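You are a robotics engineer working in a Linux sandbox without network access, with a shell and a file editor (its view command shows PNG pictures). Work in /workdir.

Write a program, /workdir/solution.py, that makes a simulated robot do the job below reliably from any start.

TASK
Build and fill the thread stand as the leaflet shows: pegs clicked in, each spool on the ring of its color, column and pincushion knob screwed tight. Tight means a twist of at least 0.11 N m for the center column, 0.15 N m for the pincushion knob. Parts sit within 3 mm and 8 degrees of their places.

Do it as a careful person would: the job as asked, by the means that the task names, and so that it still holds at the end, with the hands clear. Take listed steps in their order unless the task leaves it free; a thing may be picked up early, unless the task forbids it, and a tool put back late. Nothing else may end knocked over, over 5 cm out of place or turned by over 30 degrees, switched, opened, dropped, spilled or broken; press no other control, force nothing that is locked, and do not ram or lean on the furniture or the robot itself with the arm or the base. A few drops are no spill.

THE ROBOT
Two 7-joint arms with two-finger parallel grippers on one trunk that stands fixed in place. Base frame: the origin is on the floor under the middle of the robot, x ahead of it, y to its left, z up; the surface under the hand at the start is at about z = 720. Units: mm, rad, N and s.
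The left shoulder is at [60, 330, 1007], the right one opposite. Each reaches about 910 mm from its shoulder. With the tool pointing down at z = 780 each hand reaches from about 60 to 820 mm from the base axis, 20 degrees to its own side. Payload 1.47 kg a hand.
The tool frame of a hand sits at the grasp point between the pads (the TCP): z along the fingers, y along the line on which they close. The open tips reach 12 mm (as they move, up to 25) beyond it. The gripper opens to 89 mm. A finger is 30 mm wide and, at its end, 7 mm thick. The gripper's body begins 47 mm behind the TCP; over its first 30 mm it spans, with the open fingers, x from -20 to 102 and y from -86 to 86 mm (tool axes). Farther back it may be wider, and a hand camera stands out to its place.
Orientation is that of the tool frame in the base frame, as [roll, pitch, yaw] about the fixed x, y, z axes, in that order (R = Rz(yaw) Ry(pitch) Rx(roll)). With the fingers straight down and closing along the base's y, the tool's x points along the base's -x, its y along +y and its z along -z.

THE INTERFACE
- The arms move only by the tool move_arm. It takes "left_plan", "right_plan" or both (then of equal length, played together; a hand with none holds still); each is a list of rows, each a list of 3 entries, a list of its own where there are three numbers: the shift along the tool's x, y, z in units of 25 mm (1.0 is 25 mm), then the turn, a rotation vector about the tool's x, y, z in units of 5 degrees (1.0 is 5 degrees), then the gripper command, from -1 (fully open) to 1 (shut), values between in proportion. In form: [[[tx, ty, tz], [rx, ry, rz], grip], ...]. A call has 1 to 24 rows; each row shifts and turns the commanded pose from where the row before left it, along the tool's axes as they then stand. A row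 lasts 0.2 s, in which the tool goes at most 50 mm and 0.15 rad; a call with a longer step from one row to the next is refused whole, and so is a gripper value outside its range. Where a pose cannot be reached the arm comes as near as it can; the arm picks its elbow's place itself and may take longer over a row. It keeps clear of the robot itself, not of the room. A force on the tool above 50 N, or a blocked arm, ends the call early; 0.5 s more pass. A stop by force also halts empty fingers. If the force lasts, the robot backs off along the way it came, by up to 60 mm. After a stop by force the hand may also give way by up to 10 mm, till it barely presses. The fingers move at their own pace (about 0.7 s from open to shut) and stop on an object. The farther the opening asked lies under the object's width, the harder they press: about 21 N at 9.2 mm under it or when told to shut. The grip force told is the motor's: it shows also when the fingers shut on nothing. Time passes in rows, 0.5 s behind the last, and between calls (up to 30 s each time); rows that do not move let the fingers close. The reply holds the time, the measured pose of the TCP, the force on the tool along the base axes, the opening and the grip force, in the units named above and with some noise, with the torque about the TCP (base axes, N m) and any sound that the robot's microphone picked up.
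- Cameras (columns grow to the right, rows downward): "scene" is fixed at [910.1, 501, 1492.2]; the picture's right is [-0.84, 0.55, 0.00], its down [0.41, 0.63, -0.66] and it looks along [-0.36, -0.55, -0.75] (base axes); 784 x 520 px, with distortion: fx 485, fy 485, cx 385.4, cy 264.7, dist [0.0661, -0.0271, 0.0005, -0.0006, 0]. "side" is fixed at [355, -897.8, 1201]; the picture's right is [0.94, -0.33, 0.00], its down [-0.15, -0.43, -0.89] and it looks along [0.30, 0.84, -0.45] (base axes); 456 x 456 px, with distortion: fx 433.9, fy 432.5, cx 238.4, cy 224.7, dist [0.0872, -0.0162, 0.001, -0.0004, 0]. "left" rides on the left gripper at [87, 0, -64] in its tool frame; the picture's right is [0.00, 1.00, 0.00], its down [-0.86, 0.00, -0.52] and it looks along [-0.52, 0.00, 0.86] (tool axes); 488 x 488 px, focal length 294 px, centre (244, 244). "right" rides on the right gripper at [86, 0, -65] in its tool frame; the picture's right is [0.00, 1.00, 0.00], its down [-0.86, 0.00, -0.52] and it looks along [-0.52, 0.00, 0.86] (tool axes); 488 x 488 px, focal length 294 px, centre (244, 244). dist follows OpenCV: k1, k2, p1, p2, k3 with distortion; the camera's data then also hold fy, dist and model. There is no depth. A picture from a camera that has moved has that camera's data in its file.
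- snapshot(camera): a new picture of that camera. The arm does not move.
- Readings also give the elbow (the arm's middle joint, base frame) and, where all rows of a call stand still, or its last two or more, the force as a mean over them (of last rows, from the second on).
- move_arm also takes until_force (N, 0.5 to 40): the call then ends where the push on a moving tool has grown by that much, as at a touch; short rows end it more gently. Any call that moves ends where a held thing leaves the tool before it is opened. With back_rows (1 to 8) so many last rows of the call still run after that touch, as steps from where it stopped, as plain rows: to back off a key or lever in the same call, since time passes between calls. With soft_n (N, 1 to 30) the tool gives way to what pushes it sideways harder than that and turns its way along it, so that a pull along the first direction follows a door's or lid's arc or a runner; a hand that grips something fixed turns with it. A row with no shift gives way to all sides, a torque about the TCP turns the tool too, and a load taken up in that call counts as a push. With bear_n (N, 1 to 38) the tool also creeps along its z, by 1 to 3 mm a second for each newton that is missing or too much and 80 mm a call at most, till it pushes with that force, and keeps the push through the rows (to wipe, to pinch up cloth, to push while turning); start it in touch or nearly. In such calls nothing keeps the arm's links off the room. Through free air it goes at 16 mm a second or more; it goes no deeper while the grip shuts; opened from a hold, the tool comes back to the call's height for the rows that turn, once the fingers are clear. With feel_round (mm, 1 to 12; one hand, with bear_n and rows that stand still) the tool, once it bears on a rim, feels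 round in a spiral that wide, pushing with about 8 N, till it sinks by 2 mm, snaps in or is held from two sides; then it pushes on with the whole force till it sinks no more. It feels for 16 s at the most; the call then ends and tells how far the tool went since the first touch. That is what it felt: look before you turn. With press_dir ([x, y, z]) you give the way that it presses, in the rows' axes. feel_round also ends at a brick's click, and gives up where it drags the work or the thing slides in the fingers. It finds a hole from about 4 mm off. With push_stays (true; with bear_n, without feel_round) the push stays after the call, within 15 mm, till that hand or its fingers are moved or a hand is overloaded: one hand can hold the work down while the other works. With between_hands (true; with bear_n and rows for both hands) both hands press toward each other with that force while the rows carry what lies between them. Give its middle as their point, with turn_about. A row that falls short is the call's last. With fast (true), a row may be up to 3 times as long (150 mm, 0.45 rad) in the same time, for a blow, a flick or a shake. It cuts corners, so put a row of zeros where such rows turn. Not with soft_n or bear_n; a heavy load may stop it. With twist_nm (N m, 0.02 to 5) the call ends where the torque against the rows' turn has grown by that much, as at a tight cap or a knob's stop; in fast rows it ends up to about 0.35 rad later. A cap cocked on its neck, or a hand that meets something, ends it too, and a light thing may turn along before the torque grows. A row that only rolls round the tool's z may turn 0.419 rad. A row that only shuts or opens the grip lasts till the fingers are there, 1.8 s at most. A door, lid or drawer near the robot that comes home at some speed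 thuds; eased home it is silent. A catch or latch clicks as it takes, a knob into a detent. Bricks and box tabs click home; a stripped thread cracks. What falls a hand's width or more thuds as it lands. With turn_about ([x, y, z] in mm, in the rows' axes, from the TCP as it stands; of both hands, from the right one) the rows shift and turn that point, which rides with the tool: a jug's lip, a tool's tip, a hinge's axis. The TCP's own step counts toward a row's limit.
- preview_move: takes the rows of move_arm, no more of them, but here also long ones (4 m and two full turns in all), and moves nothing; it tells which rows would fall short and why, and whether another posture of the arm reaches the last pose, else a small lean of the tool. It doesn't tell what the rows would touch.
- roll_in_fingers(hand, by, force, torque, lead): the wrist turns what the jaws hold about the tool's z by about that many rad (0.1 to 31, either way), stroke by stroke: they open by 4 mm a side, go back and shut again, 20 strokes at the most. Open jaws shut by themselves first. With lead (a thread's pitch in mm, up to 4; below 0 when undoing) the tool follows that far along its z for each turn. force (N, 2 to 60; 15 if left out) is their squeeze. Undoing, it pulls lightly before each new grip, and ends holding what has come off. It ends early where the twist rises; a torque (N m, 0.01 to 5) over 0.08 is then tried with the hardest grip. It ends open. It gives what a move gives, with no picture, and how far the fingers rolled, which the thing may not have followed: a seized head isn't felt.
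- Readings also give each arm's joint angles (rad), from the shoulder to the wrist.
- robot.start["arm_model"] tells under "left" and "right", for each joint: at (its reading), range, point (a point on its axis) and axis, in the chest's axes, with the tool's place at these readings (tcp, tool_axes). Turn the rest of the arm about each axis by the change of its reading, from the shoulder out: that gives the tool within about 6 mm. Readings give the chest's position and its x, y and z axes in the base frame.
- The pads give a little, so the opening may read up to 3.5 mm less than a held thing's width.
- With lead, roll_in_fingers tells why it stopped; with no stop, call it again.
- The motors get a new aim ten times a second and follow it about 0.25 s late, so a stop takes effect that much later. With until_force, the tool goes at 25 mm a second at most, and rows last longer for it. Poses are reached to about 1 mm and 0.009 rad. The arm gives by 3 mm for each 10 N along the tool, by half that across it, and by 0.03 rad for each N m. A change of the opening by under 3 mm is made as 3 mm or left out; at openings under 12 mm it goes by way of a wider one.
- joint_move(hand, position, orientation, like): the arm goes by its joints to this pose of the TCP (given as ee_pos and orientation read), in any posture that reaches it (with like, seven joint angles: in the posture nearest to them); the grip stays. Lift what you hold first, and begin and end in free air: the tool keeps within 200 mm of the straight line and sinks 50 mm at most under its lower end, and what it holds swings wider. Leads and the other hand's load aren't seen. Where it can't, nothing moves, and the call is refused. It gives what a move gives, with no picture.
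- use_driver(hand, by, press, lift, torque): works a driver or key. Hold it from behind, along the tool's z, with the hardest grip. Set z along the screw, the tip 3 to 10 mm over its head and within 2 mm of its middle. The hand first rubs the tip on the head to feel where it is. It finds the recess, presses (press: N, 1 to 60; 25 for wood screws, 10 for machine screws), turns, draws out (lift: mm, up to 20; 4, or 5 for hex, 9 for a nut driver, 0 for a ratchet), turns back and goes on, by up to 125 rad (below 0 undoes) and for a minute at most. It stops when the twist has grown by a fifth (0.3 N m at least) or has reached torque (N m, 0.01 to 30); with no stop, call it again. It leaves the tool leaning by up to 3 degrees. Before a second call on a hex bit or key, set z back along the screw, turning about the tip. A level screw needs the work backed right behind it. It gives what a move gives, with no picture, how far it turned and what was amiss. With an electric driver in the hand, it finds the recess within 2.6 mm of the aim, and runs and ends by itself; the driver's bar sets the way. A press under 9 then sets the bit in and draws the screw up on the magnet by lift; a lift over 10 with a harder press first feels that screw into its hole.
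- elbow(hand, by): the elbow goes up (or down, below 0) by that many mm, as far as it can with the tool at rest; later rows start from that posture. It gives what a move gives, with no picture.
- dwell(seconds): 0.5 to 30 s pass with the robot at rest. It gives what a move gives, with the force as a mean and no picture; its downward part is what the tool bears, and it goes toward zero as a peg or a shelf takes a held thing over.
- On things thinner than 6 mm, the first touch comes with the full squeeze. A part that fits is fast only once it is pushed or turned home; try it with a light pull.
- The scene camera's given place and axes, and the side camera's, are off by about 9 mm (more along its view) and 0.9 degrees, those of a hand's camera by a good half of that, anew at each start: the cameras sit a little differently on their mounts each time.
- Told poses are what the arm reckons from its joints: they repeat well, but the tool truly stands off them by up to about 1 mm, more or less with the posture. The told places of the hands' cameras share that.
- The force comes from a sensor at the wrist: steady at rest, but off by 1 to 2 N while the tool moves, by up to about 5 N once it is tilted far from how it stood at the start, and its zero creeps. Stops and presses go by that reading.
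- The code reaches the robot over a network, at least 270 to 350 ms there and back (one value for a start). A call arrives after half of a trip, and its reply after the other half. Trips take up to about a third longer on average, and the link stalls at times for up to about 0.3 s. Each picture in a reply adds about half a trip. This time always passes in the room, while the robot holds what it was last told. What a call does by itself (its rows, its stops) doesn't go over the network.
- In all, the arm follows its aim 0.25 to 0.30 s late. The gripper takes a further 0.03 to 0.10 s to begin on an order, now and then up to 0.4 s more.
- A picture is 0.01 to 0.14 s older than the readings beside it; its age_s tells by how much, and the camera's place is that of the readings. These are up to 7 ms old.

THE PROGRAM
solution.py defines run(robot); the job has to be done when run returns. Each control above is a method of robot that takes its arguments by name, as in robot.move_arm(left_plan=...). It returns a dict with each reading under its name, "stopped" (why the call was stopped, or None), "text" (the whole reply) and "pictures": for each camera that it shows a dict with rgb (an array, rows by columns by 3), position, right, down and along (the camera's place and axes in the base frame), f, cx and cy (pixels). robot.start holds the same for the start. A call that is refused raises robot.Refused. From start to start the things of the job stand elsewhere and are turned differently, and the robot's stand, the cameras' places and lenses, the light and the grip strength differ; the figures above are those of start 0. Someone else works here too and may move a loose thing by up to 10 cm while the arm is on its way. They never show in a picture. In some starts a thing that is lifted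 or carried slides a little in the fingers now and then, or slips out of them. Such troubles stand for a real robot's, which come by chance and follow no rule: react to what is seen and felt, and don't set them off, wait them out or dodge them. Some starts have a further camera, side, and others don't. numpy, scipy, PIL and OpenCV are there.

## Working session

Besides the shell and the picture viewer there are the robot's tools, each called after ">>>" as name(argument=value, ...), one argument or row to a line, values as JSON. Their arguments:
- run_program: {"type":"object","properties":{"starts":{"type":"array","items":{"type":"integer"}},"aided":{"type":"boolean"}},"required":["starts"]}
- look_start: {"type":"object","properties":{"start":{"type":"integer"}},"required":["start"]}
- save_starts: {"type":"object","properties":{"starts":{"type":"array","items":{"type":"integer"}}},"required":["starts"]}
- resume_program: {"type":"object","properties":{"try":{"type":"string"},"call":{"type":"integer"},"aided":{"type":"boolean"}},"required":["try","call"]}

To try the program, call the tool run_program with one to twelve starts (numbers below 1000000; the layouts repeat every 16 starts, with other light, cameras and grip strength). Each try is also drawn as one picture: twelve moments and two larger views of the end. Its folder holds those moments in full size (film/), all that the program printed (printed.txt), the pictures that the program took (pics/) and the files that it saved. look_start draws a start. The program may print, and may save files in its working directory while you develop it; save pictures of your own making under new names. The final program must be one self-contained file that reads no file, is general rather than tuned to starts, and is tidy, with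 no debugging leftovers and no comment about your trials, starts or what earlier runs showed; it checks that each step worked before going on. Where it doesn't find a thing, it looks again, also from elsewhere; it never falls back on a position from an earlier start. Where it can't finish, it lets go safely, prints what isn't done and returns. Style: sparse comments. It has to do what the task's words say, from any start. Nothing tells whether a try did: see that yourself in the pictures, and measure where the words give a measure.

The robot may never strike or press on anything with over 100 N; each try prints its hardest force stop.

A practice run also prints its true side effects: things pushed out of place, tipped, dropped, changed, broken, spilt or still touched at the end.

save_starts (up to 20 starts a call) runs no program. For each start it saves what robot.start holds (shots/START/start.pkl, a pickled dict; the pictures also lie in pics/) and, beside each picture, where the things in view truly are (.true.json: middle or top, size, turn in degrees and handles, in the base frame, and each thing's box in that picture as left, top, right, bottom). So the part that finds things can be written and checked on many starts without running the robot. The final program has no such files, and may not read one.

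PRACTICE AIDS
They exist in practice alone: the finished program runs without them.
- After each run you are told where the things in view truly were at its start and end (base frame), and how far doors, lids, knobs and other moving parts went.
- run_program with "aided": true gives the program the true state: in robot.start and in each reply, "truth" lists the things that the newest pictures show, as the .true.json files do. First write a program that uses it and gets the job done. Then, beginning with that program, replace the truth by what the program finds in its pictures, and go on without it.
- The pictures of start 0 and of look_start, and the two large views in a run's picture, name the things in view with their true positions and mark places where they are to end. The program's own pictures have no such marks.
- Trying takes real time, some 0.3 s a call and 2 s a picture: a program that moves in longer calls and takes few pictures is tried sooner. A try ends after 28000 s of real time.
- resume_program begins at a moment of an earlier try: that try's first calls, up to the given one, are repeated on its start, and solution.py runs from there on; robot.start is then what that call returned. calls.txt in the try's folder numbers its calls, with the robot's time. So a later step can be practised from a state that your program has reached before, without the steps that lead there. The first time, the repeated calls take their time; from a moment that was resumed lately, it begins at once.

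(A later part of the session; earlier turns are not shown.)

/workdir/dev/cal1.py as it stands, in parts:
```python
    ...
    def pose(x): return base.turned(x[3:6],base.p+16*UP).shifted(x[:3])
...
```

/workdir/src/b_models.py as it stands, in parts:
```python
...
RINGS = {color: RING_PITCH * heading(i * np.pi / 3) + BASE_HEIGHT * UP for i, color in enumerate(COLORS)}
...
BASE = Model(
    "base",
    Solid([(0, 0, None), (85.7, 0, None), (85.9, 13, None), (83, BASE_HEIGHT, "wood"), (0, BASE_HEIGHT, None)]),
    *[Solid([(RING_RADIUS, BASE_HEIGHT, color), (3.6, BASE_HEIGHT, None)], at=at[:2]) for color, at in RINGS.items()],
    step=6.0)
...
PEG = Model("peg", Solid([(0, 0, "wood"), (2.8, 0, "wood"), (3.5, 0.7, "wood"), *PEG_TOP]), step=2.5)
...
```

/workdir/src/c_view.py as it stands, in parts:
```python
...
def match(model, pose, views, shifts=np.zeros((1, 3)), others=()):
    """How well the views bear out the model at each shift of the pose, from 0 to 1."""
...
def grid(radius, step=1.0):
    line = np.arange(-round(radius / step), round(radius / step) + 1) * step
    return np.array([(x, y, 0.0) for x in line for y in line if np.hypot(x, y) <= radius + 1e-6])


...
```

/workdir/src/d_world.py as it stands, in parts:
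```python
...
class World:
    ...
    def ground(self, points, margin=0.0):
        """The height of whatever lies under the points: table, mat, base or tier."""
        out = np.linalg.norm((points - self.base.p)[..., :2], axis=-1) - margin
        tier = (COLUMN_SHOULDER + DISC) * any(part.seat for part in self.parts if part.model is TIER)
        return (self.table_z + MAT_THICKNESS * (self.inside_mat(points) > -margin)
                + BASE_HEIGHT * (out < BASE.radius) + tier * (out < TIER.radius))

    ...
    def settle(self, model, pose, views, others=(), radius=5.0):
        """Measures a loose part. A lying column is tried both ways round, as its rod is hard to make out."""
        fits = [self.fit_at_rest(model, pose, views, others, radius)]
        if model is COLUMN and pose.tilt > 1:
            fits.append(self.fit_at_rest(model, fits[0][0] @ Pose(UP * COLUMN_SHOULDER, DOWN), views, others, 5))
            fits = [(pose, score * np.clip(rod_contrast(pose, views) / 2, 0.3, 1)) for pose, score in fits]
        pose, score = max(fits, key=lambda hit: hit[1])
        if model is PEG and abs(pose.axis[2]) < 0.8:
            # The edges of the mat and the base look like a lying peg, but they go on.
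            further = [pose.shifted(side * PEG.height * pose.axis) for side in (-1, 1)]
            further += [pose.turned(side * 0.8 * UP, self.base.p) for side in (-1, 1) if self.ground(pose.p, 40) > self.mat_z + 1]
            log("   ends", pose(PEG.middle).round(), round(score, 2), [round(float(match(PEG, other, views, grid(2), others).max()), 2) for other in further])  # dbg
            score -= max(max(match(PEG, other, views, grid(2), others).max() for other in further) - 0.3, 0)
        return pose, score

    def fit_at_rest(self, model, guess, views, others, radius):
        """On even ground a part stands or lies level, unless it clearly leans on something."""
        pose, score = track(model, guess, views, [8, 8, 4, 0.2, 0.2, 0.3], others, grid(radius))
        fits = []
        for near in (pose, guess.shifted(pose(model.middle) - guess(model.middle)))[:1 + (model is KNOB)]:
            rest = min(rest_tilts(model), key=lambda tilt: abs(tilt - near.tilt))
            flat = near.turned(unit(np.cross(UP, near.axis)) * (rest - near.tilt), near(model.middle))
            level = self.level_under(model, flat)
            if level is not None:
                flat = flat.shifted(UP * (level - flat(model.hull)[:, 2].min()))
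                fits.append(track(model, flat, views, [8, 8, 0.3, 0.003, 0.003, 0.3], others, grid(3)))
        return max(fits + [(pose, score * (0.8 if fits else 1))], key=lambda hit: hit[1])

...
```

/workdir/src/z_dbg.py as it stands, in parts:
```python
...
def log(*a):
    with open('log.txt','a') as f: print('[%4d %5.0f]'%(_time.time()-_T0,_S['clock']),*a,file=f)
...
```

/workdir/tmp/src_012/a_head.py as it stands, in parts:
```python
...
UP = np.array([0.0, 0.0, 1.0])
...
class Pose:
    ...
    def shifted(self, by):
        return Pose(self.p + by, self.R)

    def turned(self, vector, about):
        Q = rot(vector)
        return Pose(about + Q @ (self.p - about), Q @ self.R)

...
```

```bash
cd /workdir; sed -n 1,370p src/g_job.py
```

```text
# ---------------------------------------------------------------- handling loose parts

EASY_POSTURE = [0.3, 0.0, -0.2, 2.0, 0.0, 1.1]
SMALL_PITCHES = [[0], [-5, 5], [-10, 10], [-15, 15], [-21, 21]]
WIDE_PITCHES = [[-28, 28, -36, 36], [-45, 45, 55, 62, 70, 78], [85]]
LYING_PITCHES = [[-90, 90], [-78, 78, -102, 102], [-65, 65, -115, 115], [-50, 50, -130, 130]]
PROBE_RADII = [1.3, 2.3, 1.8]
LEVEL_TILT, LEANING = 0.05, 0.7


class Handler:
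    """Finds parts, picks them up and sets them down, with one arm at work at a time."""

    def __init__(self, robot):
        self.robot = robot
        self.arms = [Arm(robot, "right"), Arm(robot, "left")]
        self.world = self.plan = None

    # ---- moving about

    @staticmethod
    def home(arm):
        return arm.facing([500, 560 * arm.side, 920], 1.5)

    def park(self, arm):
        if np.linalg.norm(arm.pose.p - self.home(arm).p) > 30:
            self.travel(arm, self.home(arm))

    def make_way(self, arm):
        for other in self.arms:
            if other is not arm:
                self.park(other)

    def take_up_posture(self, arm, pose):
        angles = Rotation.from_matrix(pose.R).as_euler("xyz")
        try:
            arm.read(self.robot.joint_move(hand=arm.name, position=pose.p.tolist(), orientation=angles.tolist(),
                                           like=EASY_POSTURE + [arm.winding(pose) - 3.0]))
        except self.robot.Refused:
            log("joint_move refused")  # dbg
            arm.go(pose)

    def untangle(self, arm):
        """Goes up and home, into a posture that leaves all joints room."""
        log("untangle", arm.joints)  # dbg
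        arm.move(arm.drawn_in(arm.aim.shifted(UP * max(975 - arm.aim.p[2], 0))))
        self.take_up_posture(arm, self.home(arm))

    def travel(self, arm, goal, opening=None):
        for _ in range(2):
            held = arm.held and arm.held.model
            waypoints = route(arm, Room(self.world, arm.held), arm.aim, goal, max(arm.width, opening or 0), held, arm.hold)
            if arm.move(*waypoints, opening=opening, rest=1):
                return
            if arm.reply["stopped"]:
                break
            self.untangle(arm)
        raise arm.setback()

    # ---- looking

    @staticmethod
    def survey_poses(arm, turn):
        spots = [(470, 430), (660, 400), (660, 110), (470, 110)]
        if turn % 2:
            return [arm.drawn_in(arm.facing([x + 30, (y - 60) * arm.side, 950], 1.7)) for x, y in spots]
        return [arm.facing([x, y * arm.side, 985], 0.35, -0.15 * (x > 600)) for x, y in spots]

    def get_bearings(self):
        """Calibrates both hands on the base and maps the table."""
        for arm in self.arms:
            self.take_up_posture(arm, self.survey_poses(arm, 0)[0])
        seen, base = [], None
        for arm in self.arms:
            for turn in range(3):
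                shots = []
                for pose in self.survey_poses(arm, turn):
                    arm.go(pose, opening=FULL_OPEN, rest=1)
                    shots.append(arm.snapshot())
                arm.white = mat_shade([picture["rgb"] for picture, _ in shots])
                views = [View(*shot, arm.mount, arm.white) for shot in shots if arm.white is not None]
                for view in views: log_view(arm, view)  # dbg
                result = self.calibrate(arm, views)
                if result:
                    break
            else:
                raise Trouble("the base isn't to be seen")
            arm.mount, found = result
            shift = (base or found).p - found.p
            arm.align(shift if np.linalg.norm(shift) < 6 else shift * UP)
            base = found.shifted(arm.lens_offset)
            log("mount", arm.mount.round(4), found.p.round(2), found.yaw, arm.lens_offset.round(2), arm.offset.round(2))  # dbg
            for view in views:
                view.told = view.told.shifted(arm.lens_offset)
                view.correct(arm.mount)
            seen += views
            arm.go(self.home(arm))
        world = self.world = World(base, seen)
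        world.holders = [pose for pose, _ in world.search(RACKED_PEG, seen, world.things(), 6)]
        world.parts = [Part(PEG, pose) for pose in world.holders + [None] * (6 - len(world.holders))]
        world.parts += [Part(model) for model in [*SPOOLS.values(), KNOB, COLUMN, TIER] + [BOBBIN] * 4]
        self.find_missing(seen)

    @staticmethod
    def calibrate(arm, views):
        """Looks at the base from several sides, then feels its height with the fingertips."""
        z = TABLE_GUESS + MAT_THICKNESS
        sights = [spot_rings(view, z + BASE_HEIGHT) for view in views]
        base, rings = max(sights, key=lambda sight: len(sight[1]), default=(None, {}))
        if not rings:
            return None
        views = list(views)
        for distance, winding, pitch in [(190, 0.35, -0.3), (230, 1.0, 0), (190, 1.7, 0), (200, 2.4, 0.1),
                                         (190, 3.1, 0.35)]:
            pose = arm.facing(base.p, winding, pitch)
            pose = pose.shifted(BASE_HEIGHT * UP - pose.R @ (LENS + distance * CAMERA.axis))
            arm.go(arm.drawn_in(pose.shifted(UP * max(base.p[2] + 115 - pose.p[2], 0))), rest=1)
            views.append(arm.look())
        result, high = calibrate(views, z, felt=False), arm.aim.p[2] + 70
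        if result:
            base, tip = result[1], BASE_HEIGHT + tip_reach(0)
            over = arm.facing(base.p + (tip + 9) * UP, np.pi / 2)
            over = over.shifted(-36 * heading(arm.bearing(over)))
            arm.go(over.shifted(40 * UP), opening=0)
            z = arm.feel(over, over.p[2] - 16, 4.5) - tip + np.mean(arm.lens_gaps, 0)[2]
            log("felt", round(z, 2), base.p.round(2), result[0].round(4))  # dbg
            result = calibrate(views, z, felt=True) if abs(z - base.p[2]) < 5 else None
        arm.go(arm.drawn_in(arm.aim.shifted(UP * (high - arm.aim.p[2]))), opening=FULL_OPEN)
        return result

    def find_missing(self, views, near=None, radius=130):
        for model in dict.fromkeys(part.model for part in self.world.parts if part.pose is None):
            missing = [part for part in self.world.parts if part.pose is None and part.model is model]
            found = self.world.search(model, views, self.world.things(), len(missing), near, radius)
            for part, (pose, _) in zip(missing, found):
                part.pose, part.inspected = pose, False
                log("found", part.name, pose(model.middle).round(1), round(np.degrees(pose.tilt)), round(_, 2))  # dbg

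    def survey(self, turn):
        views = []
        for arm in self.arms:
            self.make_way(arm)
            for pose in self.survey_poses(arm, turn):
                self.travel(arm, pose, FULL_OPEN)
                views.append(arm.look())
        self.find_missing(views)

    def look_at(self, arm, point, like, earlier=(), opening=None, distance=125):
        """A view of the point with the tool turned much like the given pose, from a side not seen from yet."""
        room, held = Room(self.world, arm.held).around(point, 450), arm.held and arm.held.model
        width = max(arm.width if opening is None else opening, 0)
        sights = [unit(view.camera.p - point) for view in earlier]
        others = [thing for thing in self.world.things(arm.held) if np.linalg.norm(thing[1].local(point)[:2]) > 5]
        options = []
        for turn, pitch, x, back in itertools.product((0, 0.6, -0.6, 1.3, -1.3, 2.2, -2.2), (0, 0.25, -0.25, 0.5, -0.5),
                                                      (75, 45, 15), (0, 35, 80)):
            R = rot(UP * turn) @ like.R @ rot([0, pitch, 0])
            pose = Pose(point - R @ [x, 0, LENS[2] + distance + back], R)
            sight = unit(pose(LENS) - point)
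            cost = 0.5 * abs(turn) + 1.5 * abs(pitch) + back / 100 + 1.5 * between(sight, UP) * (not sights)
            cost += sum(5 * max(0.55 - between(sight, other), 0) for other in sights)
            if R[2, 2] < -0.6 and sight[2] > 0.6 and arm.reaches(pose) and (x > 40 or not held):
                options.append((cost, pose))
        for _, pose in sorted(options, key=lambda option: option[0]):
            if room.clearance(pose, width, held, arm.hold) > 9 and not any(
                    model.hides(at.local(point[None]), at.local(pose(LENS)))[0] for model, at in others):
                self.travel(arm, pose, opening)
                return arm.look()
        raise Setback("there is no place to look from")

    def look_round(self, arm, point, views, distance):
        """Adds two views of a place from new sides."""
        like = arm.facing(point, np.clip(arm.winding(arm.pose), 0.8, 5))
        for _ in range(2):
            views.append(self.look_at(arm, point, like, views, FULL_OPEN, distance))
        return views

    def look_for(self, part, arm, spot):
        """Searches round the spot for a part that has gone astray."""
        part.pose, views = None, []
        point = np.r_[spot[:2], self.world.ground(spot) + 10]
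        for distance, radius in ((200, 130), (250, 220)):
            if part.pose is None:
                self.find_missing(self.look_round(arm, point, views, distance), point, radius)

    def confirm(self, part, arm, views):
        """Measures the part in close views, or else searches for it."""
        if not self.measure(part, views):
            spot, part.pose = part.centre, None
            self.world.phantoms.append((part.model, spot))
            self.find_missing(views[-1:], spot)
            if part.pose is None:
                self.look_for(part, arm, spot)
            raise Setback(f"the {part.name} wasn't where it had been seen")

    def measure(self, part, views):
        """Updates a loose part from close views, the newest last. False if it isn't near where it was."""
        model, others, holder = part.model, self.world.things(part), self.world.holder_of(part.pose)
        if model is PEG and holder:
            others = [thing for thing in others if thing[1] is not holder]
            pose, score = track(RACKED_PEG, part.pose, views, [5, 5, 0.3, 0.006, 0.006, 0.1], others, grid(5))
        else:
            pose, score = self.world.settle(model, part.pose, views, others)
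            if model is KNOB or score < 0.45:
                pose, score = max([(pose, score)] + self.world.search(model, views, others, 1, part.centre, 5),
                                  key=lambda hit: hit[1])
        newest = match(model, pose, views[-1:], others=others)[0]
        log("measure", part.name, pose(model.middle).round(1), "moved", (pose(model.middle) - part.centre).round(1), "tilt", round(np.degrees(pose.tilt), 1), round(score, 2), round(newest, 2))  # dbg
        if not convincing(model, pose, min(score, newest) + 0.05):
            return False
        part.pose, part.inspected = pose, True
        return True

    # ---- picking up

    def ways(self, part, goal, depth):
        """Plans that take the part to the goal, and plans that stand it where it is easier to take."""
        model, world = part.model, self.world
        tilt = min(pose.tilt for pose in either_way_up(part))
        pitches = SMALL_PITCHES[:1 if model in (COLUMN, KNOB) else 4 if model.kind == "bobbin" else 5]
        direct = ((plan, True) for plan in plans(self.arms, world, part, [goal], pitches, 12, depth + 5))
        if tilt < (0.3 if model is TIER else LEVEL_TILT if part.inspected else 0.12):
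            yield from direct
        spots = free_spots(world, part, self.arms, goal.p)
        stands = world.empty_holders() if model is PEG else [standing(spot, part.pose.yaw) for spot in spots]
        yield from ((plan, False) for plan in plans(self.arms, world, part, stands, SMALL_PITCHES + WIDE_PITCHES, 10))
        if tilt < 0.5:
            yield from direct
            return
        lying = rest_poses(model)[1:]
        # A bobbin on its rim is too short to be stood up in the fingers, but it falls flat when let go half way.
        leaning = [grounded(model, LEANING, turn) for turn in range(0, 360, 40) if model is BOBBIN]
        for poses in (leaning, lying[::max(len(lying) // 6, 1)]):
            rests = [pose.shifted(spot) for spot in spots[:2] for pose in poses]
            yield from ((plan, False) for plan in plans(self.arms, world, part, rests, LYING_PITCHES, 7))

    def choose(self, parts, goal, depth):
        for part in parts:
            for plan, final in self.ways(part, goal, depth):
                arm = plan.arm
                self.make_way(arm)
                if abs(arm.joints[2]) > 1.3:
                    self.untangle(arm)
                log("plan", part.name, arm.name, "final" * final, "pitch", round(np.degrees(plan.grasp.pitch)), "w", plan.grasp.zone.width, "depth", round(plan.grasp.depth, 1), "open", plan.opening, arm.coords(plan.pick).round(1), arm.coords(plan.place).round(1))  # dbg
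                if arm.could(plan.pick.shifted(60 * UP), plan.pick, plan.place.shifted(30 * UP), plan.place):
                    self.plan = plan
                    return part, final
        self.free_up(parts[0])
        raise Setback(f"the {parts[0].name} couldn't be gripped where it was")

    def free_up(self, part):
        """Looks closer at a part that no grasp suits; if that was done, draws it into the open with the fingertips."""
        if not part.inspected:
            arm = min(self.arms, key=lambda arm: np.linalg.norm(part.centre - arm.shoulder))
            self.make_way(arm)
            return self.confirm(part, arm, self.look_round(arm, part.centre, [], 140))
        arm, pose, way = next(drags(self.arms, self.world, part), [None] * 3)
        if arm is None:
            raise Trouble(f"there is no way to take the {part.name}")
        log("drag", part.name, arm.name, arm.coords(pose).round(1), way.round())  # dbg
        self.make_way(arm)
        self.travel(arm, pose.shifted(30 * UP), 0)
        arm.feel(pose.shifted(7 * UP), pose.p[2] - 6, 0)
        arm.push(4, pose.p)
        arm.move(arm.aim.shifted(way), shift=6)
        arm.go(arm.aim.shifted(35 * UP))
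        self.look_for(part, arm, part.centre + way)

    def pick(self, part, final):
        plan = self.plan
        arm, zone = plan.arm, plan.grasp.zone
        part.pose, presumed_level = plan.start, final and not part.inspected and part.model is not TIER
        point = part.pose(UP * zone.height)
        like = plan.pick if plan.pick.axis[2] < -0.8 else plan.pick.turned(0.5 * swing(plan.pick.axis, -UP), point)
        earlier, part.views = part.views, ()
        views = [*earlier, self.look_at(arm, point, like, earlier, max(plan.opening, 60))]
        self.follow(part, views)
        dip = ((plan.pick(UP * tip_reach(zone.width)) - part.pose(part.model.hull)) @ plan.pick.axis).max()
        self.travel(arm, plan.pick.shifted(-plan.pick.axis * min(dip + 12, 45)))
        self.follow(part, views + [arm.look()], presumed_level)
        arm.go(plan.pick.shifted(-plan.pick.axis * min(dip + 6, 40)), opening=plan.opening, rest=2)
        if not arm.move(plan.pick, until_force=6):
            log("early touch", arm.pose.local(plan.pick.p).round(1))  # dbg
            if np.linalg.norm(arm.pose.p - plan.pick.p) > 2.5:
                self.give_up_pick(part)
            arm.go(arm.pose.shifted(-1.5 * arm.pose.axis))
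        arm.grip(0)
        log("gripped", arm.width, arm.pose.local(part.pose(UP * zone.height)).round(1))  # dbg
        if not self.holding():
            self.give_up_pick(part)
        hold = arm.pose.inverse() @ part.pose
        gripped = hold(UP * zone.height)
        arm.hold = hold.turned(swing(hold.axis, unit(hold.axis * [1, 0, 1])), gripped).shifted([0, -gripped[1], 0])
        arm.held, part.misses = part, ()
        spindle = part.pose.local(Room(self.world, part).points)
        lift = 8 + spindle[(np.hypot(*spindle[:, :2].T) < 5) & (spindle[:, 2] < 70), 2].max(initial=16)
        arm.move(arm.aim.shifted(UP * lift), shift=12)
        if not self.holding():
            raise Setback(f"the {part.name} slipped out")

    def follow(self, part, views, level=False):
        """Fits the pick to where the views show the part."""
        plan, model = self.plan, part.model
        self.confirm(part, plan.arm, views)
        moved = np.linalg.norm(part.centre - plan.start(model.middle))
        if between(part.pose.axis, plan.start.axis) > 0.07 or moved > 12 or level and part.pose.tilt > LEVEL_TILT:
            part.views = tuple(views[-3:]) if moved < 6 else ()
            raise Setback(f"the {part.name} lay otherwise than it had seemed")
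        frame = plan.start if model is TIER else part.pose
        spin = (frame.inverse() @ plan.pick @ plan.grasp.tool(0).inverse()).yaw
        plan.start, plan.pick = part.pose, part.pose @ plan.grasp.tool(spin)
        lacking = 0.9 - Room(self.world, part).headroom(plan.pick, plan.grasp.zone.width)
        plan.pick = plan.pick.shifted(-plan.pick.axis * max(lacking, 0))

    def give_up_pick(self, part):
        part.misses += (self.plan.pick,)
        self.let_go(self.plan.opening, -40 * self.plan.pick.axis)
        raise Setback(f"the fingers missed the {part.name}")

    def holding(self):
        return 0.7 * self.plan.grasp.zone.width < self.plan.arm.width < self.plan.grasp.zone.width + 3

    def check_hold(self, view=None):
        """Checks that the part is still held. The view shows whether it has slid, but for a peg, which it hides."""
        arm = self.plan.arm
        if not self.holding():
            raise Setback(f"the {arm.held.name} slipped out")
        if view is None or arm.held.model is PEG:
            return
        model, views = arm.held.model, [view.from_tool()]
        still = refine(model, arm.hold, views, [0.4, 0.15, 0.4, 0.003, 0.006, 0.02])
        slides = (np.arange(2, 26)[:, None, None] * (-UP @ arm.pose.R * [1, 0, 1]) + grid(1)).reshape(-1, 3)
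        slid, score = track(model, arm.hold, views, [1, 0.2, 2, 0.003, 0.06, 0.02], (), slides)
        log("in hand", (still.p - arm.hold.p).round(1), (still.axis - arm.hold.axis).round(3), match(model, still, views).round(2), "slid", (slid.p - arm.hold.p).round(1), (slid.axis - arm.hold.axis).round(2), round(score, 2))  # dbg
        far = np.linalg.norm(slid(model.middle) - still(model.middle)) > 2 or between(slid.axis, still.axis) > 0.07
        arm.hold = slid if far and score > max(match(model, still, views)[0] + 0.15, 0.5) else still

    # ---- setting down

    def placing(self, goal, place):
        """The tool pose near the given one that puts the held part at the goal."""
        arm = self.plan.arm
        held = place @ arm.hold
        place = place.turned(swing(held.axis, goal.axis), held.p)
        if arm.held.model is TIER:
            place = place.turned(UP * wrap(goal.yaw - held.yaw, np.pi / 2), held.p)
        return place.shifted(goal.p - held.p)

    def let_go(self, opening, way):
        arm = self.plan.arm
        arm.grip(opening)
        arm.held = arm.hold = None
        arm.move(arm.aim.shifted(way), shift=20, rest=1)

    def set_down(self, goal, place):
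        arm, zone = self.plan.arm, self.plan.grasp.zone
        part = arm.held
        depth = HOLDER.height if part.model is PEG and goal.tilt < 0.5 else 0
        self.travel(arm, self.placing(goal, place).shifted((depth + 22) * UP))
        self.check_hold(arm.look())
        place = self.placing(goal, place)
        over = place.shifted((depth + 6) * UP)
        if not depth:
            arm.go(over, rest=1)
            arm.sink(over, place.p[2] - 6)
        elif not any(arm.probe(over, place.p[2] - 6, place.p[2] + depth, 5, radius, 0) for radius in PROBE_RADII):
            raise Setback("the peg doesn't go into its holder")
        log("set down", (arm.pose.p - place.p).round(1))  # dbg
        if abs(goal.tilt - LEANING) < 0.01:
            goal = standing([*goal(part.model.middle)[:2], self.world.ground(goal.p)])
```

```bash
cd /workdir; sed -n 371,700p src/g_job.py; cat src/z_dbg.py dev/x_f.py dev/build.py dev/t20.py dev/wl.py
```

```text
        part.pose, part.inspected = goal.shifted((arm.pose.p - place.p) * [1, 1, 0]), False
        self.let_go(release_opening(zone) + 4, 40 * UP)

    def free_hand(self):
        """Puts back what a setback has left in the hand, or looks for it if it has fallen."""
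        arm = self.plan and self.plan.arm
        if arm and arm.held:
            arm.move(rest=3)
            if self.holding():
                self.set_down(self.plan.start, self.plan.pick)
            else:
                part, back = arm.held, (arm.came_from - arm.pose.p) * [1, 1, 0]
                spot = arm.pose(arm.hold(part.model.middle)) + unit(back) * min(np.linalg.norm(back), 55)
                part.pose = None
                self.let_go(self.plan.opening, 20 * UP)
                self.look_for(part, arm, spot)


# ---------------------------------------------------------------- building the stand

THREADED = (COLUMN, KNOB)
TWISTS, ENOUGH_TWIST = {COLUMN: 0.25, KNOB: 0.21}, 0.18  # the column gets more, so that it stays put under the knob
LEVEL = [4, 4, 0.1, 1e-4, 1e-4, 0.1]
KNOB_GRASP_HEIGHT = 136.0


@dataclass(eq=False)
class Seat:
    """Where a part belongs: a pose on the base or the tier, which it reaches by sliding down over some depth."""
    name: str
    model: Model
    offset: Pose
    depth: float
    carrier: object = None
    part: Part = None


def leaflet_steps():
    shoulder = BASE_HEIGHT + COLUMN_SHOULDER
    rod = COLUMN.height - COLUMN_SHOULDER
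    tier = Seat("bobbin tier", TIER, standing(UP * shoulder, np.radians(15)), rod)
    return [
        Seat("center column", COLUMN, standing(UP * BASE_HEIGHT), STUD_TOP - BASE_HEIGHT),
        *[Seat(f"peg at {color}", PEG, standing(at - UP * PEG_DEPTH), PEG_DEPTH) for color, at in RINGS.items()],
        *[Seat(f"{color} spool", SPOOLS[color], standing(at), PEG.height - PEG_DEPTH) for color, at in RINGS.items()],
        tier,
        *[Seat(f"bobbin {i + 1}", BOBBIN, standing(at), PIN_TOP - DISC, tier) for i, at in enumerate(PINS)],
        Seat("pincushion knob", KNOB, standing(UP * HUB_TOP), rod - HUB_TOP, tier),
    ]


class Builder(Handler):
    """Brings each part to its seat and makes it fast there."""

    def seat_pose(self, seat):
        return (seat.carrier.part.pose if seat.carrier else self.world.base) @ seat.offset

    def locate(self, model, pose, views, reach):
        """The pose of the base or the tier, which may have been pushed or turned; None if the views don't show it."""
        arm = self.plan.arm
        others = [thing for thing in self.world.things(arm.held) if thing[1] is not pose]
        others += [(arm.held.model, arm.pose @ arm.hold)] if arm.held else []
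        found, score = track(model, pose, views, LEVEL, others, grid(3))
        for radius, enough in ((6, 0.55), (reach, 0.35)):
            if score < enough:
                wider = track(model, pose, views, LEVEL, others, grid(radius, 1 + radius / 60), np.arange(-0.5, 0.5, 0.04))
                log("wider", radius, round(score, 2), round(wider[1], 2))  # dbg
                found, score = max((found, score), wider, key=lambda hit: hit[1])
        log("carrier", model.kind, found.p.round(1), round(np.degrees(found.yaw), 1), round(score, 2))  # dbg
        return standing([*found.p[:2], pose.p[2]], found.yaw) if score > 0.3 else None

    def measure_base(self, views):
        pose = self.locate(BASE, self.world.base, views, 105)
        if pose:
            self.world.move_base(pose)
        return bool(pose)

    def measure_tier(self, tier, views):
        pose = self.locate(TIER, tier.pose, views, 12)
        if pose:
            tier.pose = pose
            for part in self.world.parts:
                if part.seat and part.seat.carrier:
                    part.pose = self.seat_pose(part.seat)
        return bool(pose)

    def measure_carrier(self, seat, views):
        if not seat.carrier:
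            return self.measure_base(views)
        tier = seat.carrier.part
        return self.measure_tier(tier, views) or self.measure_base(views) and self.measure_tier(tier, views)

    def aim_at(self, seat, winding):
        plan = self.plan
        plan.goal = self.seat_pose(seat)
        room = Room(self.world, plan.arm.held).around(plan.goal.p)
        plan.place = best_place(plan.arm, room, seat.model, plan.goal, plan.grasp, winding, seat.depth + 5)[1]
        if plan.place is None:
            raise Setback("the stand has moved out of this grasp's reach")

    def line_up(self, seat):
        """Brings the held part just over the mouth of its seat."""
        plan, mouth = self.plan, UP * seat.depth
        arm, views = plan.arm, []
        if seat.model in THREADED:
            self.aim_at(seat, 3 + 1.7 * arm.side)
        for _ in range(3):
            views.append(self.look_at(arm, self.seat_pose(seat)(mouth), plan.place, views))
            if self.measure_carrier(seat, views[-1:]):
                break
        else:
            raise Setback("the stand isn't where it was")
        views = views[-1:]
        if np.linalg.norm(self.seat_pose(seat).p - plan.goal.p) > 8:
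            self.aim_at(seat, arm.winding(plan.place))
        self.check_hold(views[0])
        self.travel(arm, self.placing(self.seat_pose(seat), plan.place).shifted(mouth + 11 * UP))
        self.check_hold()
        if not self.measure_carrier(seat, views + [arm.look()]):
            raise Setback("the stand has moved")
        plan.goal = self.seat_pose(seat)
        plan.place = self.placing(plan.goal, plan.place)
        if seat.model in THREADED and (between(plan.place.axis, -UP) > 0.04 or abs(arm.hold.p[0]) > 3.5):
            raise Setback(f"the {seat.name} sits askew in the fingers")

    def slide_on(self, seat, radius):
        """Lowers the held part into its seat, feeling for the way in; False if there was none."""
        arm, place, model = self.plan.arm, self.plan.place, seat.model
        over, floor, mouth = place.shifted((seat.depth + 5) * UP), place.p[2] - 3, place.p[2] + seat.depth
        if model is KNOB:
            # The knob drops only a little way onto the rod, so the rod's tip is felt first, beside the hole.
            tip = arm.feel(over.shifted(6 * over.R[:, 1] + 3 * UP), floor, 3)
            log("tip", round(tip - mouth, 1))  # dbg
            mouth, over = max(tip, mouth - 1), over.shifted(UP * max(tip - mouth, 0))
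            arm.go(arm.aim.shifted(5 * UP))
        drop = {KNOB: 1.8, PEG: 2.5}.get(model, 3.5)
        entered = arm.probe(over, floor, mouth, drop, radius, 0 if model is BOBBIN else 4.5)
        if entered and model not in (*THREADED, PEG):
            for force in (0, 4.5, 4.5):
                if arm.pose.p[2] > place.p[2] + 2.5:
                    arm.sink(arm.pose, floor)
                    arm.push(force, arm.pose.p)
                    arm.ease()
            entered = arm.pose.p[2] < place.p[2] + seat.depth / 2
        log("at", (arm.pose.p - place.p).round(1), round(arm.load, 1))  # dbg
        if not entered:
            if abs(mouth - arm.pose.p[2]) < 20:
                arm.hold = arm.hold.shifted((place.p[2] + seat.depth - arm.pose.p[2]) * UP @ arm.pose.R)
            arm.go(arm.aim.shifted(UP * (max(mouth - arm.pose.p[2], 0) + 12)))
        return entered

    def screw(self, part, seat):
        """Turns the part on in strokes, pressing the base onto the mat so that it doesn't turn along."""
        plan, snug = self.plan, False
        arm, axis = plan.arm, (plan.arm.pose(plan.arm.hold.p) + plan.goal.p) / 2
        arm.held, part.pose = None, plan.goal
        for _ in range(20):
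            arm.push(7 if snug else 4.5, arm.pose.p)
            if snug and self.tighten(TWISTS[seat.model]):
                return
            snug = not snug and not arm.screw_stroke(axis, 0.06)
            axis = self.regrip(part, seat)
        raise Trouble(f"the {seat.name} doesn't come tight")

    def regrip(self, part, seat):
        """Lets go, winds the wrist back and takes the part anew on the stand's axis, which shifts with each stroke."""
        plan, arm = self.plan, self.plan.arm
        drift = np.clip((arm.pose.p - plan.goal.p) * [1, 1, 0] / 2, -1.5, 1.5)
        arm.move(arm.aim.shifted(SAG * max(arm.load, 0) * UP - drift), rest=1)
        arm.grip(plan.grasp.zone.width + 20)
        arm.wind_back()
        views, start = [arm.look()], arm.aim
        while not self.measure_base(views[-1:]):
            if len(views) > 2:
                raise Trouble("the stand isn't where it was")
            views.append(self.look_at(arm, self.world.base.p + 100 * UP, start, views, None, 160))
        if seat.carrier:
            self.measure_tier(seat.carrier.part, views[-1:])
        part.pose = self.seat_pose(seat)
        axis = np.r_[(part.pose.p + self.world.base.p)[:2] / 2, plan.place.p[2] + 2]
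        grasp = tool_pose([*axis, arm.coords(start)[3], 0, 0])
        if np.linalg.norm((axis - arm.pose.p)[:2]) > 8:
            self.travel(arm, grasp.shifted(45 * UP))
        arm.go(grasp, rest=1)
        arm.tare()
        arm.grip(0)
        if not self.holding():
            self.let_go(plan.opening, 45 * UP)
            self.look_for(part, arm, axis)
            raise Setback(f"the {seat.name} has come off")
        return axis

    def tighten(self, twist):
        arm = self.plan.arm
        for _ in range(7):
            if arm.twist > twist - 0.015:
                break
            arm.roll(np.clip((twist - arm.twist) / 0.7, 0.04, 0.2), 0.07)
        log("twist", round(arm.twist, 2), round(arm.load, 1))  # dbg
        return arm.twist > ENOUGH_TWIST

    def square_tier(self, seat):
        """Turns the tier, which is loose on its rod, back to its place by the bobbin in the fingers."""
        arm, tier = self.plan.arm, seat.carrier.part
        turn = UP * wrap(self.seat_pose(seat.carrier).yaw - tier.pose.yaw)
        if abs(turn[2]) > 0.03:
            log("square", np.degrees(turn[2]).round(1))  # dbg
            arm.go(arm.aim.turned(turn, tier.pose.p), shift=2, rest=1)
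            tier.pose = tier.pose.turned(turn, tier.pose.p)

    def draw_near(self):
        """Slides the base a little toward the shoulder if the knob's seat would be out of easy reach."""
        arm = self.plan.arm
        excess = arm.stretch(arm.facing(self.world.base.p + KNOB_GRASP_HEIGHT * UP, 1.5)) - MAX_STRETCH + 4
        if excess > 0:
            shift = -excess * heading(arm.bearing(arm.pose))
            arm.move(arm.aim.shifted(shift), shift=3, rest=1)
            self.world.move_base(self.world.base.shifted(shift))

    def press_in(self, top):
        """Presses on a peg's top with the shut fingers; True if it clicks or is down already."""
        arm, clicks = self.plan.arm, self.plan.arm.clicks
        over = arm.aim.shifted(top + 16 * UP - arm.aim(UP * tip_reach(0)))
        arm.go(over, opening=0, rest=3)
        excess = arm.feel(over, over.p[2] - 20, 26) - over.p[2] + 16
        log("pressed", round(excess, 1), arm.clicks - clicks)  # dbg
        arm.go(over.shifted(12 * UP), opening=30, rest=2)
        return arm.clicks > clicks or -2.5 < excess < 1

    def seated(self, part, seat):
        """Looks whether the part sits in its seat, from a second and third side if in doubt."""
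        arm, model = self.plan.arm, seat.model
        views = [arm.look()]
        for more in (True, True, False):
            self.measure_carrier(seat, views)
            goal = self.seat_pose(seat)
            part.pose, score = track(model, goal, views, [0.5, 0.5, 2, 0.005, 0.005, 0.1], self.world.things(part),
                                     np.arange(-1, seat.depth + 3)[:, None] * UP)
            turn = wrap(part.pose.yaw - goal.yaw) * (model is TIER)
            log("placed", seat.name, (part.pose.p - goal.p).round(1), round(np.degrees(turn), 1), round(score, 2))  # dbg
            x, y, z = part.pose.p - goal.p
            if score > 0.3 and np.hypot(x, y) < 2.5 and z < (2.5 if model in THREADED else 4.5) and abs(turn) < 0.09:
                return True
            if more:
                with suppress(Setback):
                    views.append(self.look_at(arm, goal(UP * max(model.height, seat.depth)), arm.aim, views, 60))
        return False

    def fit(self, part, seat):
        plan, model = self.plan, seat.model
        arm, clicks = plan.arm, plan.arm.clicks
        for radius in PROBE_RADII:
            self.line_up(seat)
            if self.slide_on(seat, radius):
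                break
        else:
            raise Setback(f"the {part.name} doesn't go on")
        if model in THREADED:
            self.screw(part, seat)
        elif model is PEG and arm.clicks == clicks:
            arm.push(11, plan.place.p)
            log("pushed", (arm.pose.p - plan.place.p).round(1), round(arm.load, 1), arm.clicks - clicks)  # dbg
        arm.ease()
        if model is COLUMN:
            self.draw_near()
        elif model is BOBBIN:
            self.square_tier(seat)
        part.pose = self.seat_pose(seat)
        top = part.pose(UP * model.height)
        self.let_go(release_opening(plan.grasp.zone), UP * (top - arm.pose(UP * tip_reach(arm.width)) + 25))
        if not (arm.clicks > clicks or self.press_in(top) if model is PEG else self.seated(part, seat)):
            if model in THREADED:
                raise Trouble(f"the {seat.name} is tight, but not down")
            self.look_for(part, arm, top)
            raise Setback(f"the {part.name} isn't in its place")
        part.pose, part.seat, seat.part = self.seat_pose(seat), seat, part

    def candidates(self, seat):
        """The loose parts that suit the seat, the handiest first."""
        loose = [part for part in self.world.parts if part.model is seat.model and not part.seat]
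        for turn in range(1, 4):
            if any(part.pose for part in loose):
                side = (self.seat_pose(seat).p - self.world.base.p)[1]
                offsets = {part: (part.centre - self.world.base.p)[1] for part in loose if part.pose}
                return sorted(offsets, key=lambda part: (
                    len(part.misses), self.world.ground(part.centre, 10) < self.world.mat_z + 1,
                    offsets[part] * side < 0, abs(offsets[part])))
            self.survey(turn)
        raise Trouble(f"no {loose[0].name} is to be found")

    def fill(self, seat):
        for _ in range(12):
            try:
                self.free_hand()
                part, final = self.choose(self.candidates(seat), self.seat_pose(seat), seat.depth)
                self.pick(part, final)
                if final:
                    self.fit(part, seat)
                    return
                self.set_down(self.plan.goal, self.plan.place)
            except Setback as setback:
                print(f"{seat.name}: {setback}")
                log("SETBACK", setback)  # dbg
        raise Trouble("it failed too often")

    def clear_hands(self):
        for arm in self.arms:
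            try:
                self.free_hand()
                arm.grip(max(arm.width + 6, 13))
                self.park(arm) if self.world else arm.go(self.home(arm))
            except Setback as setback:
                print(setback)


def run(robot):
    builder, seats = Builder(robot), leaflet_steps()
    try:
        builder.get_bearings()
        for seat in seats:
            log("=====", seat.name)  # dbg
            if dev_skip(seat): continue  # dbg
            builder.fill(seat)
    except (Trouble, Setback, robot.Refused) as trouble:
        print(f"Stopped: {trouble}.")
        log_error()  # dbg
    except Exception: log_error()  # dbg
    builder.clear_hands()
    undone = [seat.name for seat in seats if not seat.part]
    print("Not done: " + ", ".join(undone) if undone else "The thread stand is built and filled.")
import time as _time, pickle as _pickle, traceback as _tb
_T0=_time.time(); _S={'n':0,'clock':0,'calls':0}
np.set_printoptions(suppress=True,linewidth=250)
def log(*a):
    with open('log.txt','a') as f: print('[%4d %5.0f]'%(_time.time()-_T0,_S['clock']),*a,file=f)
def log_error():
    log(_tb.format_exc()); print(_tb.format_exc()[-120:])
def log_reply(arm,r):
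    _S['clock']=r['clock']; h=arm.name
    extra=[l for l in r['text'].split('\n') if not l.startswith(('clock','left_','right_','chest','left joints','right joints'))]
    log('    .',h[0],arm.pose.p.round(1),arm.coords(arm.pose)[3:].round(2),'F',np.array(r[h+'_ft_force']),'T',r[h+'_wrist_torque'][2],'w',arm.width,r[h+'_grip_force'],'q',np.round(r[h+'_joint angles'],1)[[2,6]],*(['|',' | '.join(extra).replace('the force on the tool changed by as much as was asked','TOUCH').replace("; the commanded pose now lies on the row's line, as far along as the tool got",'')] if extra else []))
def log_view(arm,v):
    _S['n']+=1
    d=dict(jpg=cv2.imencode('.png',v.rgb)[1],f=v.f,cx=v.centre[0],cy=v.centre[1],position=v.told.p,right=v.told.R[:,0],down=v.told.R[:,1],along=v.told.R[:,2],tool=(v.tool.p,v.tool.R),width=v.width,mount=arm.mount,white=arm.white,hand=arm.name)
    if _S.get('job') and _S['job'].world:
        w=_S['job'].world; d['world']=dict(base=(w.base.p,w.base.R),parts=[(p.name,p.pose and (p.pose.p,p.pose.R),p.seat and p.seat.name,p is arm.held) for p in w.parts],hold=arm.hold and (arm.hold.p,arm.hold.R),holders=[(p.p,p.R) for p in w.holders],mat=(w.mat.p,w.mat.R,w.mat_size),leaflet=w.leaflet and (w.leaflet.p,w.leaflet.R,420))
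    _pickle.dump(d,open('v%03d.pkl'%_S['n'],'wb')); log('  view',_S['n'],arm.name)
_init=Handler.__init__
def _init2(self,robot): _S['job']=self; _init(self,robot)
Handler.__init__=_init2
def dev_skip(seat): return ONLY is not None and not any(k in seat.name for k in ONLY)

import os as _os
START=int(_os.getcwd().rsplit('start',1)[1]) if 'start' in _os.getcwd() else -1

FAULTS={}
_travel=Handler.travel
def _travel2(self,arm,goal,opening=None):
    todo=FAULTS.get(START,[])
    f=arm.held and next((f for f in todo if f[0]==arm.held.name),None)
    if f:
        todo.remove(f)
        if f[1]=='slide': log('FAULT slide',f[2]); arm.hold=arm.hold.shifted(f[2]*UP@arm.pose.R)
        if f[1]=='drop':
            way=route(arm,Room(self.world,arm.held),arm.aim,goal,arm.width,arm.held.model,arm.hold); poses=arm.steps(arm.aim,way,15)
            stop=poses[int(f[2]*(len(poses)-1))]; n=int(f[2]*(len(poses)-1))
            arm.move(*poses[1:n+1][::3],stop); log('FAULT drop at',arm.pose.p.round()); arm.move(opening=arm.width+12,rest=3); arm.grip(0)
            raise Setback('injected drop')
    return _travel(self,arm,goal,opening)
Handler.travel=_travel2
FAULTS={34:[('peg','drop',0.35),('yellow spool','slide',5),('bobbin','drop',0.3),('knob','slide',3)],32:[('peg','slide',5)]}
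import sys, glob, re
final='final' in sys.argv
parts=[open(f).read() for f in sorted(glob.glob('/workdir/src/[a-y]_*.py'))]
s=''.join(p.rstrip('\n')+'\n\n\n' for p in parts).rstrip('\n')+'\n'
if final: s=''.join(l for l in s.splitlines(True) if not l.rstrip().endswith('# dbg'))
else:
    only=[a for a in sys.argv[1:] if not a.endswith('.py')]
    s+='\nONLY=%r\n'%(only or None)+open('/workdir/src/z_dbg.py').read()
    for a in sys.argv[1:]:
        if a.endswith('.py'): s+='\n'+open(a).read()
compile(s,'solution.py','exec'); open('/workdir/solution.py','w').write(s); print(len(s.splitlines()),'lines')
from wl import *
import wl; wl.log=print
for run,ns,near in (('012:47',(45,46),[592,114,726]),('012:47',(47,48),[592,114,726]),('012:47',(122,123),[540,0,726]),('012:40',(104,105),[560,200,726])):
    w=job(run,46 if ns[0]<50 else ns[0]).world; V=[view(run,n) for n in ns]; t=time.time(); print(run,ns)
    print('   =>',[(p(PEG.middle).round().tolist(),round(np.degrees(p.tilt)),round(float(sc),2)) for p,sc in w.search(PEG,V,w.things(),1,np.array(near))],round(time.time()-t))
for s in (35,40):
    run='012:%d'%s; w=job(run,19).world; V=survey_views(run)
    print('   =>',[(p(PEG.middle).round().tolist(),round(np.degrees(p.tilt)),round(float(sc),2)) for p,sc in w.search(PEG,V,w.things(),1,np.array([480,w.base.p[1]+50,726]))])
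# a Builder rebuilt from the world state stored with a view
import sys; sys.path.insert(0,'/workdir/dev')
import pickle, glob, os, time
import numpy as np
for f in sorted(glob.glob('/workdir/src/[a-g]_*.py')): exec(compile(open(f).read(),f,'exec'))
np.set_printoptions(suppress=True,linewidth=200)
log=log_reply=lambda *a:None
Arm.could=lambda *a:True; Handler.make_way=lambda *a:None
MODELS={'peg':PEG,'column':COLUMN,'tier':TIER,'bobbin':BOBBIN,'knob':KNOB,**{c+' spool':m for c,m in SPOOLS.items()}}
class R: start=pickle.load(open('/workdir/shots/0/start.pkl','rb'))
def raw(run,n): return pickle.load(open('/workdir/runs/%s/v%03d.pkl'%(run.replace(':','_start'),int(n)),'rb'))
def view(run,n):
    d=raw(run,n); d['rgb']=cv2.imdecode(d['jpg'],1); return View(d,d['width'],d['mount'],d['white'])
def job(run,n):
    d=raw(run,n)['world']; w=World.__new__(World); w.base=Pose(*d['base']); w.mat_z=w.base.p[2]; w.table_z=w.mat_z-6
    w.mat=Pose(*d['mat'][:2]); w.mat_size=d['mat'][2]; w.leaflet=d["leaflet"] and Pose(*d["leaflet"][:2]); w.leaflet_points=w.cover_leaflet()
    w.holders=[Pose(*h) for h in d['holders']]; w.phantoms=[]; j=Builder(R); j.world=w; j.seats=leaflet_steps(); w.parts=[]
    for name,p,seat,held in d['parts']:
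        part=Part(MODELS[name],p and Pose(*p)); w.parts.append(part)
        if seat: part.seat=[s for s in j.seats if s.name==seat][0]; part.seat.part=part
    return j
def brief(plan):
    return '%s p%d w%d d%.1f o%d t%d/%d'%(plan.arm.name[0],round(np.degrees(plan.grasp.pitch)),plan.grasp.zone.width,plan.grasp.depth,plan.opening,np.degrees(between(plan.pick.axis,-UP)),np.degrees(between(plan.place.axis,-UP)))
def survey_views(run):
    V=[]
    for n in range(1,19):
        if (n-1)%9>=4: continue
        d=raw(run,n); hand=d['hand']; late=next((raw(run,k) for k in range(19,64) if os.path.exists('/workdir/runs/%s/v%03d.pkl'%(run.replace(':','_start'),k)) and raw(run,k)['hand']==hand),d); d['rgb']=cv2.imdecode(d['jpg'],1)
        V.append(View(d,d['width'],late['mount'],late['white']))
    return V
```

```bash
cd /workdir; cat > /tmp/e1.py <<'EOF'
import sys; sys.path.insert(0,'/workdir/dev'); from ed import *
cut('d_world.py', "        if model is PEG and abs(pose.axis[2]) < 0.8:\n", "    def fit_at_rest", '''        return pose, score - (self.doubt_of_peg(pose, views, others) if model is PEG else 0)

    def doubt_of_peg(self, pose, views, others):
        """Many a wooden edge looks like a peg. A true one has ends, and it stands in a hole or lies on something."""
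        if abs(pose.axis[2]) > 0.8:
            holes = np.vstack([self.base(list(RINGS.values())), *(holder.p for holder in self.holders)])
            return 0.3 * (np.linalg.norm((holes - pose(PEG.middle))[:, :2], axis=1).min() > 10)
        axis = pose(np.linspace(0, PEG.height, 12)[:, None] * UP)
        borne = axis[:, 2] - self.ground(axis, 3) < PEG.radius + 2.5
        for model, at in others:
            if model is not BASE:
                borne |= np.linalg.norm(axis[:, None] - at(model.cloud), axis=-1).min(1) < PEG.radius + 4
        further = [pose.shifted(side * PEG.height * pose.axis) for side in (-1, 1)]
        if self.ground(pose.p, 40) > self.mat_z + 1:
            further += [pose.turned(side * 0.8 * UP, self.base.p) for side in (-1, 1)]
        endless = max(match(PEG, other, views, grid(2), others).max() for other in further)
        log("   doubt", pose(PEG.middle).round(), round(np.degrees(pose.tilt)), round(endless, 2), borne * 1)  # dbg
        return max(endless - 0.3, 0) + 0.15 * (not (borne[:7].any() and borne[5:].any()))

''')
EOF
python3 /tmp/e1.py; sed -n '/def settle/,/def fit_at_rest/p' src/d_world.py; cd dev; time python3 t20.py
```

```text
    def settle(self, model, pose, views, others=(), radius=5.0):
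        """Measures a loose part. A lying column is tried both ways round, as its rod is hard to make out."""
        fits = [self.fit_at_rest(model, pose, views, others, radius)]
        if model is COLUMN and pose.tilt > 1:
            fits.append(self.fit_at_rest(model, fits[0][0] @ Pose(UP * COLUMN_SHOULDER, DOWN), views, others, 5))
            fits = [(pose, score * np.clip(rod_contrast(pose, views) / 2, 0.3, 1)) for pose, score in fits]
        pose, score = max(fits, key=lambda hit: hit[1])
        return pose, score - (self.doubt_of_peg(pose, views, others) if model is PEG else 0)

    def doubt_of_peg(self, pose, views, others):
        """Many a wooden edge looks like a peg. A true one has ends, and it stands in a hole or lies on something."""
        if abs(pose.axis[2]) > 0.8:
            holes = np.vstack([self.base(list(RINGS.values())), *(holder.p for holder in self.holders)])
            return 0.3 * (np.linalg.norm((holes - pose(PEG.middle))[:, :2], axis=1).min() > 10)
        axis = pose(np.linspace(0, PEG.height, 12)[:, None] * UP)
        borne = axis[:, 2] - self.ground(axis, 3) < PEG.radius + 2.5
        for model, at in others:
            if model is not BASE:
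                borne |= np.linalg.norm(axis[:, None] - at(model.cloud), axis=-1).min(1) < PEG.radius + 4
        further = [pose.shifted(side * PEG.height * pose.axis) for side in (-1, 1)]
        if self.ground(pose.p, 40) > self.mat_z + 1:
            further += [pose.turned(side * 0.8 * UP, self.base.p) for side in (-1, 1)]
        endless = max(match(PEG, other, views, grid(2), others).max() for other in further)
        log("   doubt", pose(PEG.middle).round(), round(np.degrees(pose.tilt)), round(endless, 2), borne * 1)  # dbg
        return max(endless - 0.3, 0) + 0.15 * (not (borne[:7].any() and borne[5:].any()))

    def fit_at_rest(self, model, guess, views, others, radius):
012:47 (45, 46)
   doubt [587.  99. 744.] 90 0.16 [0 1 1 1 1 1 1 1 1 1 1 1]
   doubt [567.  59. 745.] 86 0.42 [0 1 1 1 1 1 1 1 1 1 0 0]
   doubt [609.  98. 744.] 90 0.27 [1 1 1 1 1 1 1 1 1 1 1 1]
   doubt [472. 187. 722.] 91 0.13 [1 1 1 1 1 1 1 1 1 1 1 1]
   doubt [583.  32. 744.] 88 0.23 [0 0 1 1 1 1 1 1 1 1 1 1]
   doubt [576. 129. 742.] 93 0.31 [0 0 0 1 1 1 1 1 1 1 1 1]
   => [([587.0, 99.0, 744.0], 90, 0.62)] 11
012:47 (47, 48)
   doubt [587.  98. 744.] 90 0.16 [0 1 1 1 1 1 1 1 1 1 1 1]
   doubt [611. 103. 744.] 90 0.19 [1 1 1 1 1 1 1 1 1 1 1 1]
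   doubt [655.  59. 744.] 90 0.17 [1 1 1 1 1 1 1 1 1 1 1 1]
   doubt [563.  65. 745.] 89 0.3 [0 0 1 1 1 1 1 1 1 0 0 0]
   doubt [722. 182. 734.] 96 0.23 [0 0 0 0 0 0 0 0 0 0 0 1]
   doubt [648. 100. 744.] 90 0.28 [1 1 1 1 1 1 1 1 1 1 1 1]
   doubt [643.  69. 744.] 90 0.25 [1 1 1 1 1 1 1 1 1 1 1 1]
   => [([587.0, 98.0, 744.0], 90, 0.65)] 10
012:47 (122, 123)
   doubt [678.   7. 743.] 84 0.23 [1 1 1 1 1 1 1 1 1 0 0 0]
   doubt [663.   3. 746.] 95 0.15 [0 0 0 0 0 1 1 1 0 0 0 0]
   doubt [442. -61. 722.] 90 0.2 [1 1 1 1 1 1 1 1 1 1 1 1]
   doubt [442. -95. 722.] 90 0.13 [1 1 1 1 1 1 1 1 1 1 1 1]
   doubt [440.  57. 722.] 90 0.11 [1 1 1 1 1 1 1 1 1 1 1 1]
   doubt [441. 117. 722.] 90 0.31 [1 1 1 1 1 1 1 1 1 1 1 1]
   doubt [442.  80. 722.] 96 0.16 [0 1 1 1 1 1 1 1 1 1 1 1]
   doubt [400.  74. 722.] 90 0.57 [1 1 1 1 1 1 1 1 1 1 1 1]
   => [] 9
012:40 (104, 105)
   doubt [472. 144. 723.] 90 0.42 [1 1 1 1 1 1 1 1 1 1 1 1]
   doubt [441. 269. 723.] 90 0.34 [1 1 1 1 1 1 1 1 1 1 1 1]
   doubt [441. 312. 723.] 90 0.37 [1 1 1 1 1 1 1 1 1 1 1 1]
   doubt [473. 307. 725.] 95 0.41 [1 1 1 1 0 1 1 1 1 1 1 1]
   doubt [474. 339. 726.] 95 0.43 [1 1 1 1 1 0 0 1 1 1 1 1]
   doubt [474. 162. 726.] 93 0.4 [1 1 1 1 1 1 0 0 1 1 1 1]
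   doubt [598. 147. 745.] 90 0.3 [0 0 1 1 1 1 1 1 1 1 1 1]
   doubt [473. 271. 726.] 92 0.44 [1 0 0 0 0 0 1 1 1 1 1 1]
   doubt [474. 191. 727.] 91 0.43 [1 1 1 1 1 1 1 1 0 0 0 0]
   => [] 7
   doubt [ 474. -131.  724.] 93 0.56 [1 1 1 1 1 1 1 1 1 1 1 1]
   doubt [474.  58. 722.] 103 0.56 [0 0 1 1 1 1 1 1 1 1 1 1]
   doubt [559. -64. 741.] 87 0.51 [0 1 1 1 1 1 1 1 1 1 0 0]
   doubt [559. -48. 744.] 93 0.39 [0 0 0 1 1 1 1 1 1 1 0 0]
   doubt [473. -39. 725.] 84 0.6 [1 1 1 1 1 1 1 1 1 1 1 1]
   doubt [473.   2. 724.] 89 0.57 [1 1 1 1 1 1 1 1 1 1 1 1]
   doubt [475. 105. 721.] 88 0.59 [1 1 1 1 1 1 1 1 1 1 1 1]
   doubt [475. 121. 723.] 94 0.57 [1 1 1 1 1 1 1 1 1 1 1 1]
   doubt [473.  17. 726.] 86 0.56 [1 1 1 1 1 1 1 1 1 1 1 1]
   => []
   doubt [475. 148. 722.] 92 0.63 [1 1 1 1 1 1 1 1 1 1 1 1]
   doubt [473.  -5. 721.] 99 0.63 [0 1 1 1 1 1 1 1 1 1 1 1]
   doubt [473. 119. 721.] 92 0.62 [1 1 1 1 1 1 1 1 1 1 1 1]
   doubt [473.  56. 722.] 84 0.65 [1 1 1 1 1 1 1 1 1 1 1 1]
   doubt [472.  82. 726.] 92 0.67 [0 0 0 0 0 0 1 1 1 1 1 1]
   doubt [473. 242. 722.] 93 0.62 [1 1 1 1 1 1 1 1 1 1 1 1]
   doubt [559.  97. 747.] 88 0.35 [0 0 0 0 1 1 1 1 1 0 0 0]
   doubt [474. 279. 720.] 86 0.66 [1 1 1 1 1 1 1 1 1 1 1 1]
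   doubt [556.  72. 752.] 101 0.27 [0 0 0 0 0 0 0 0 0 0 1 1]
   => [([559.0, 97.0, 747.0], 88, 0.52)]
real	1m7.830s
user	1m6.501s
sys	0m0.267s
```

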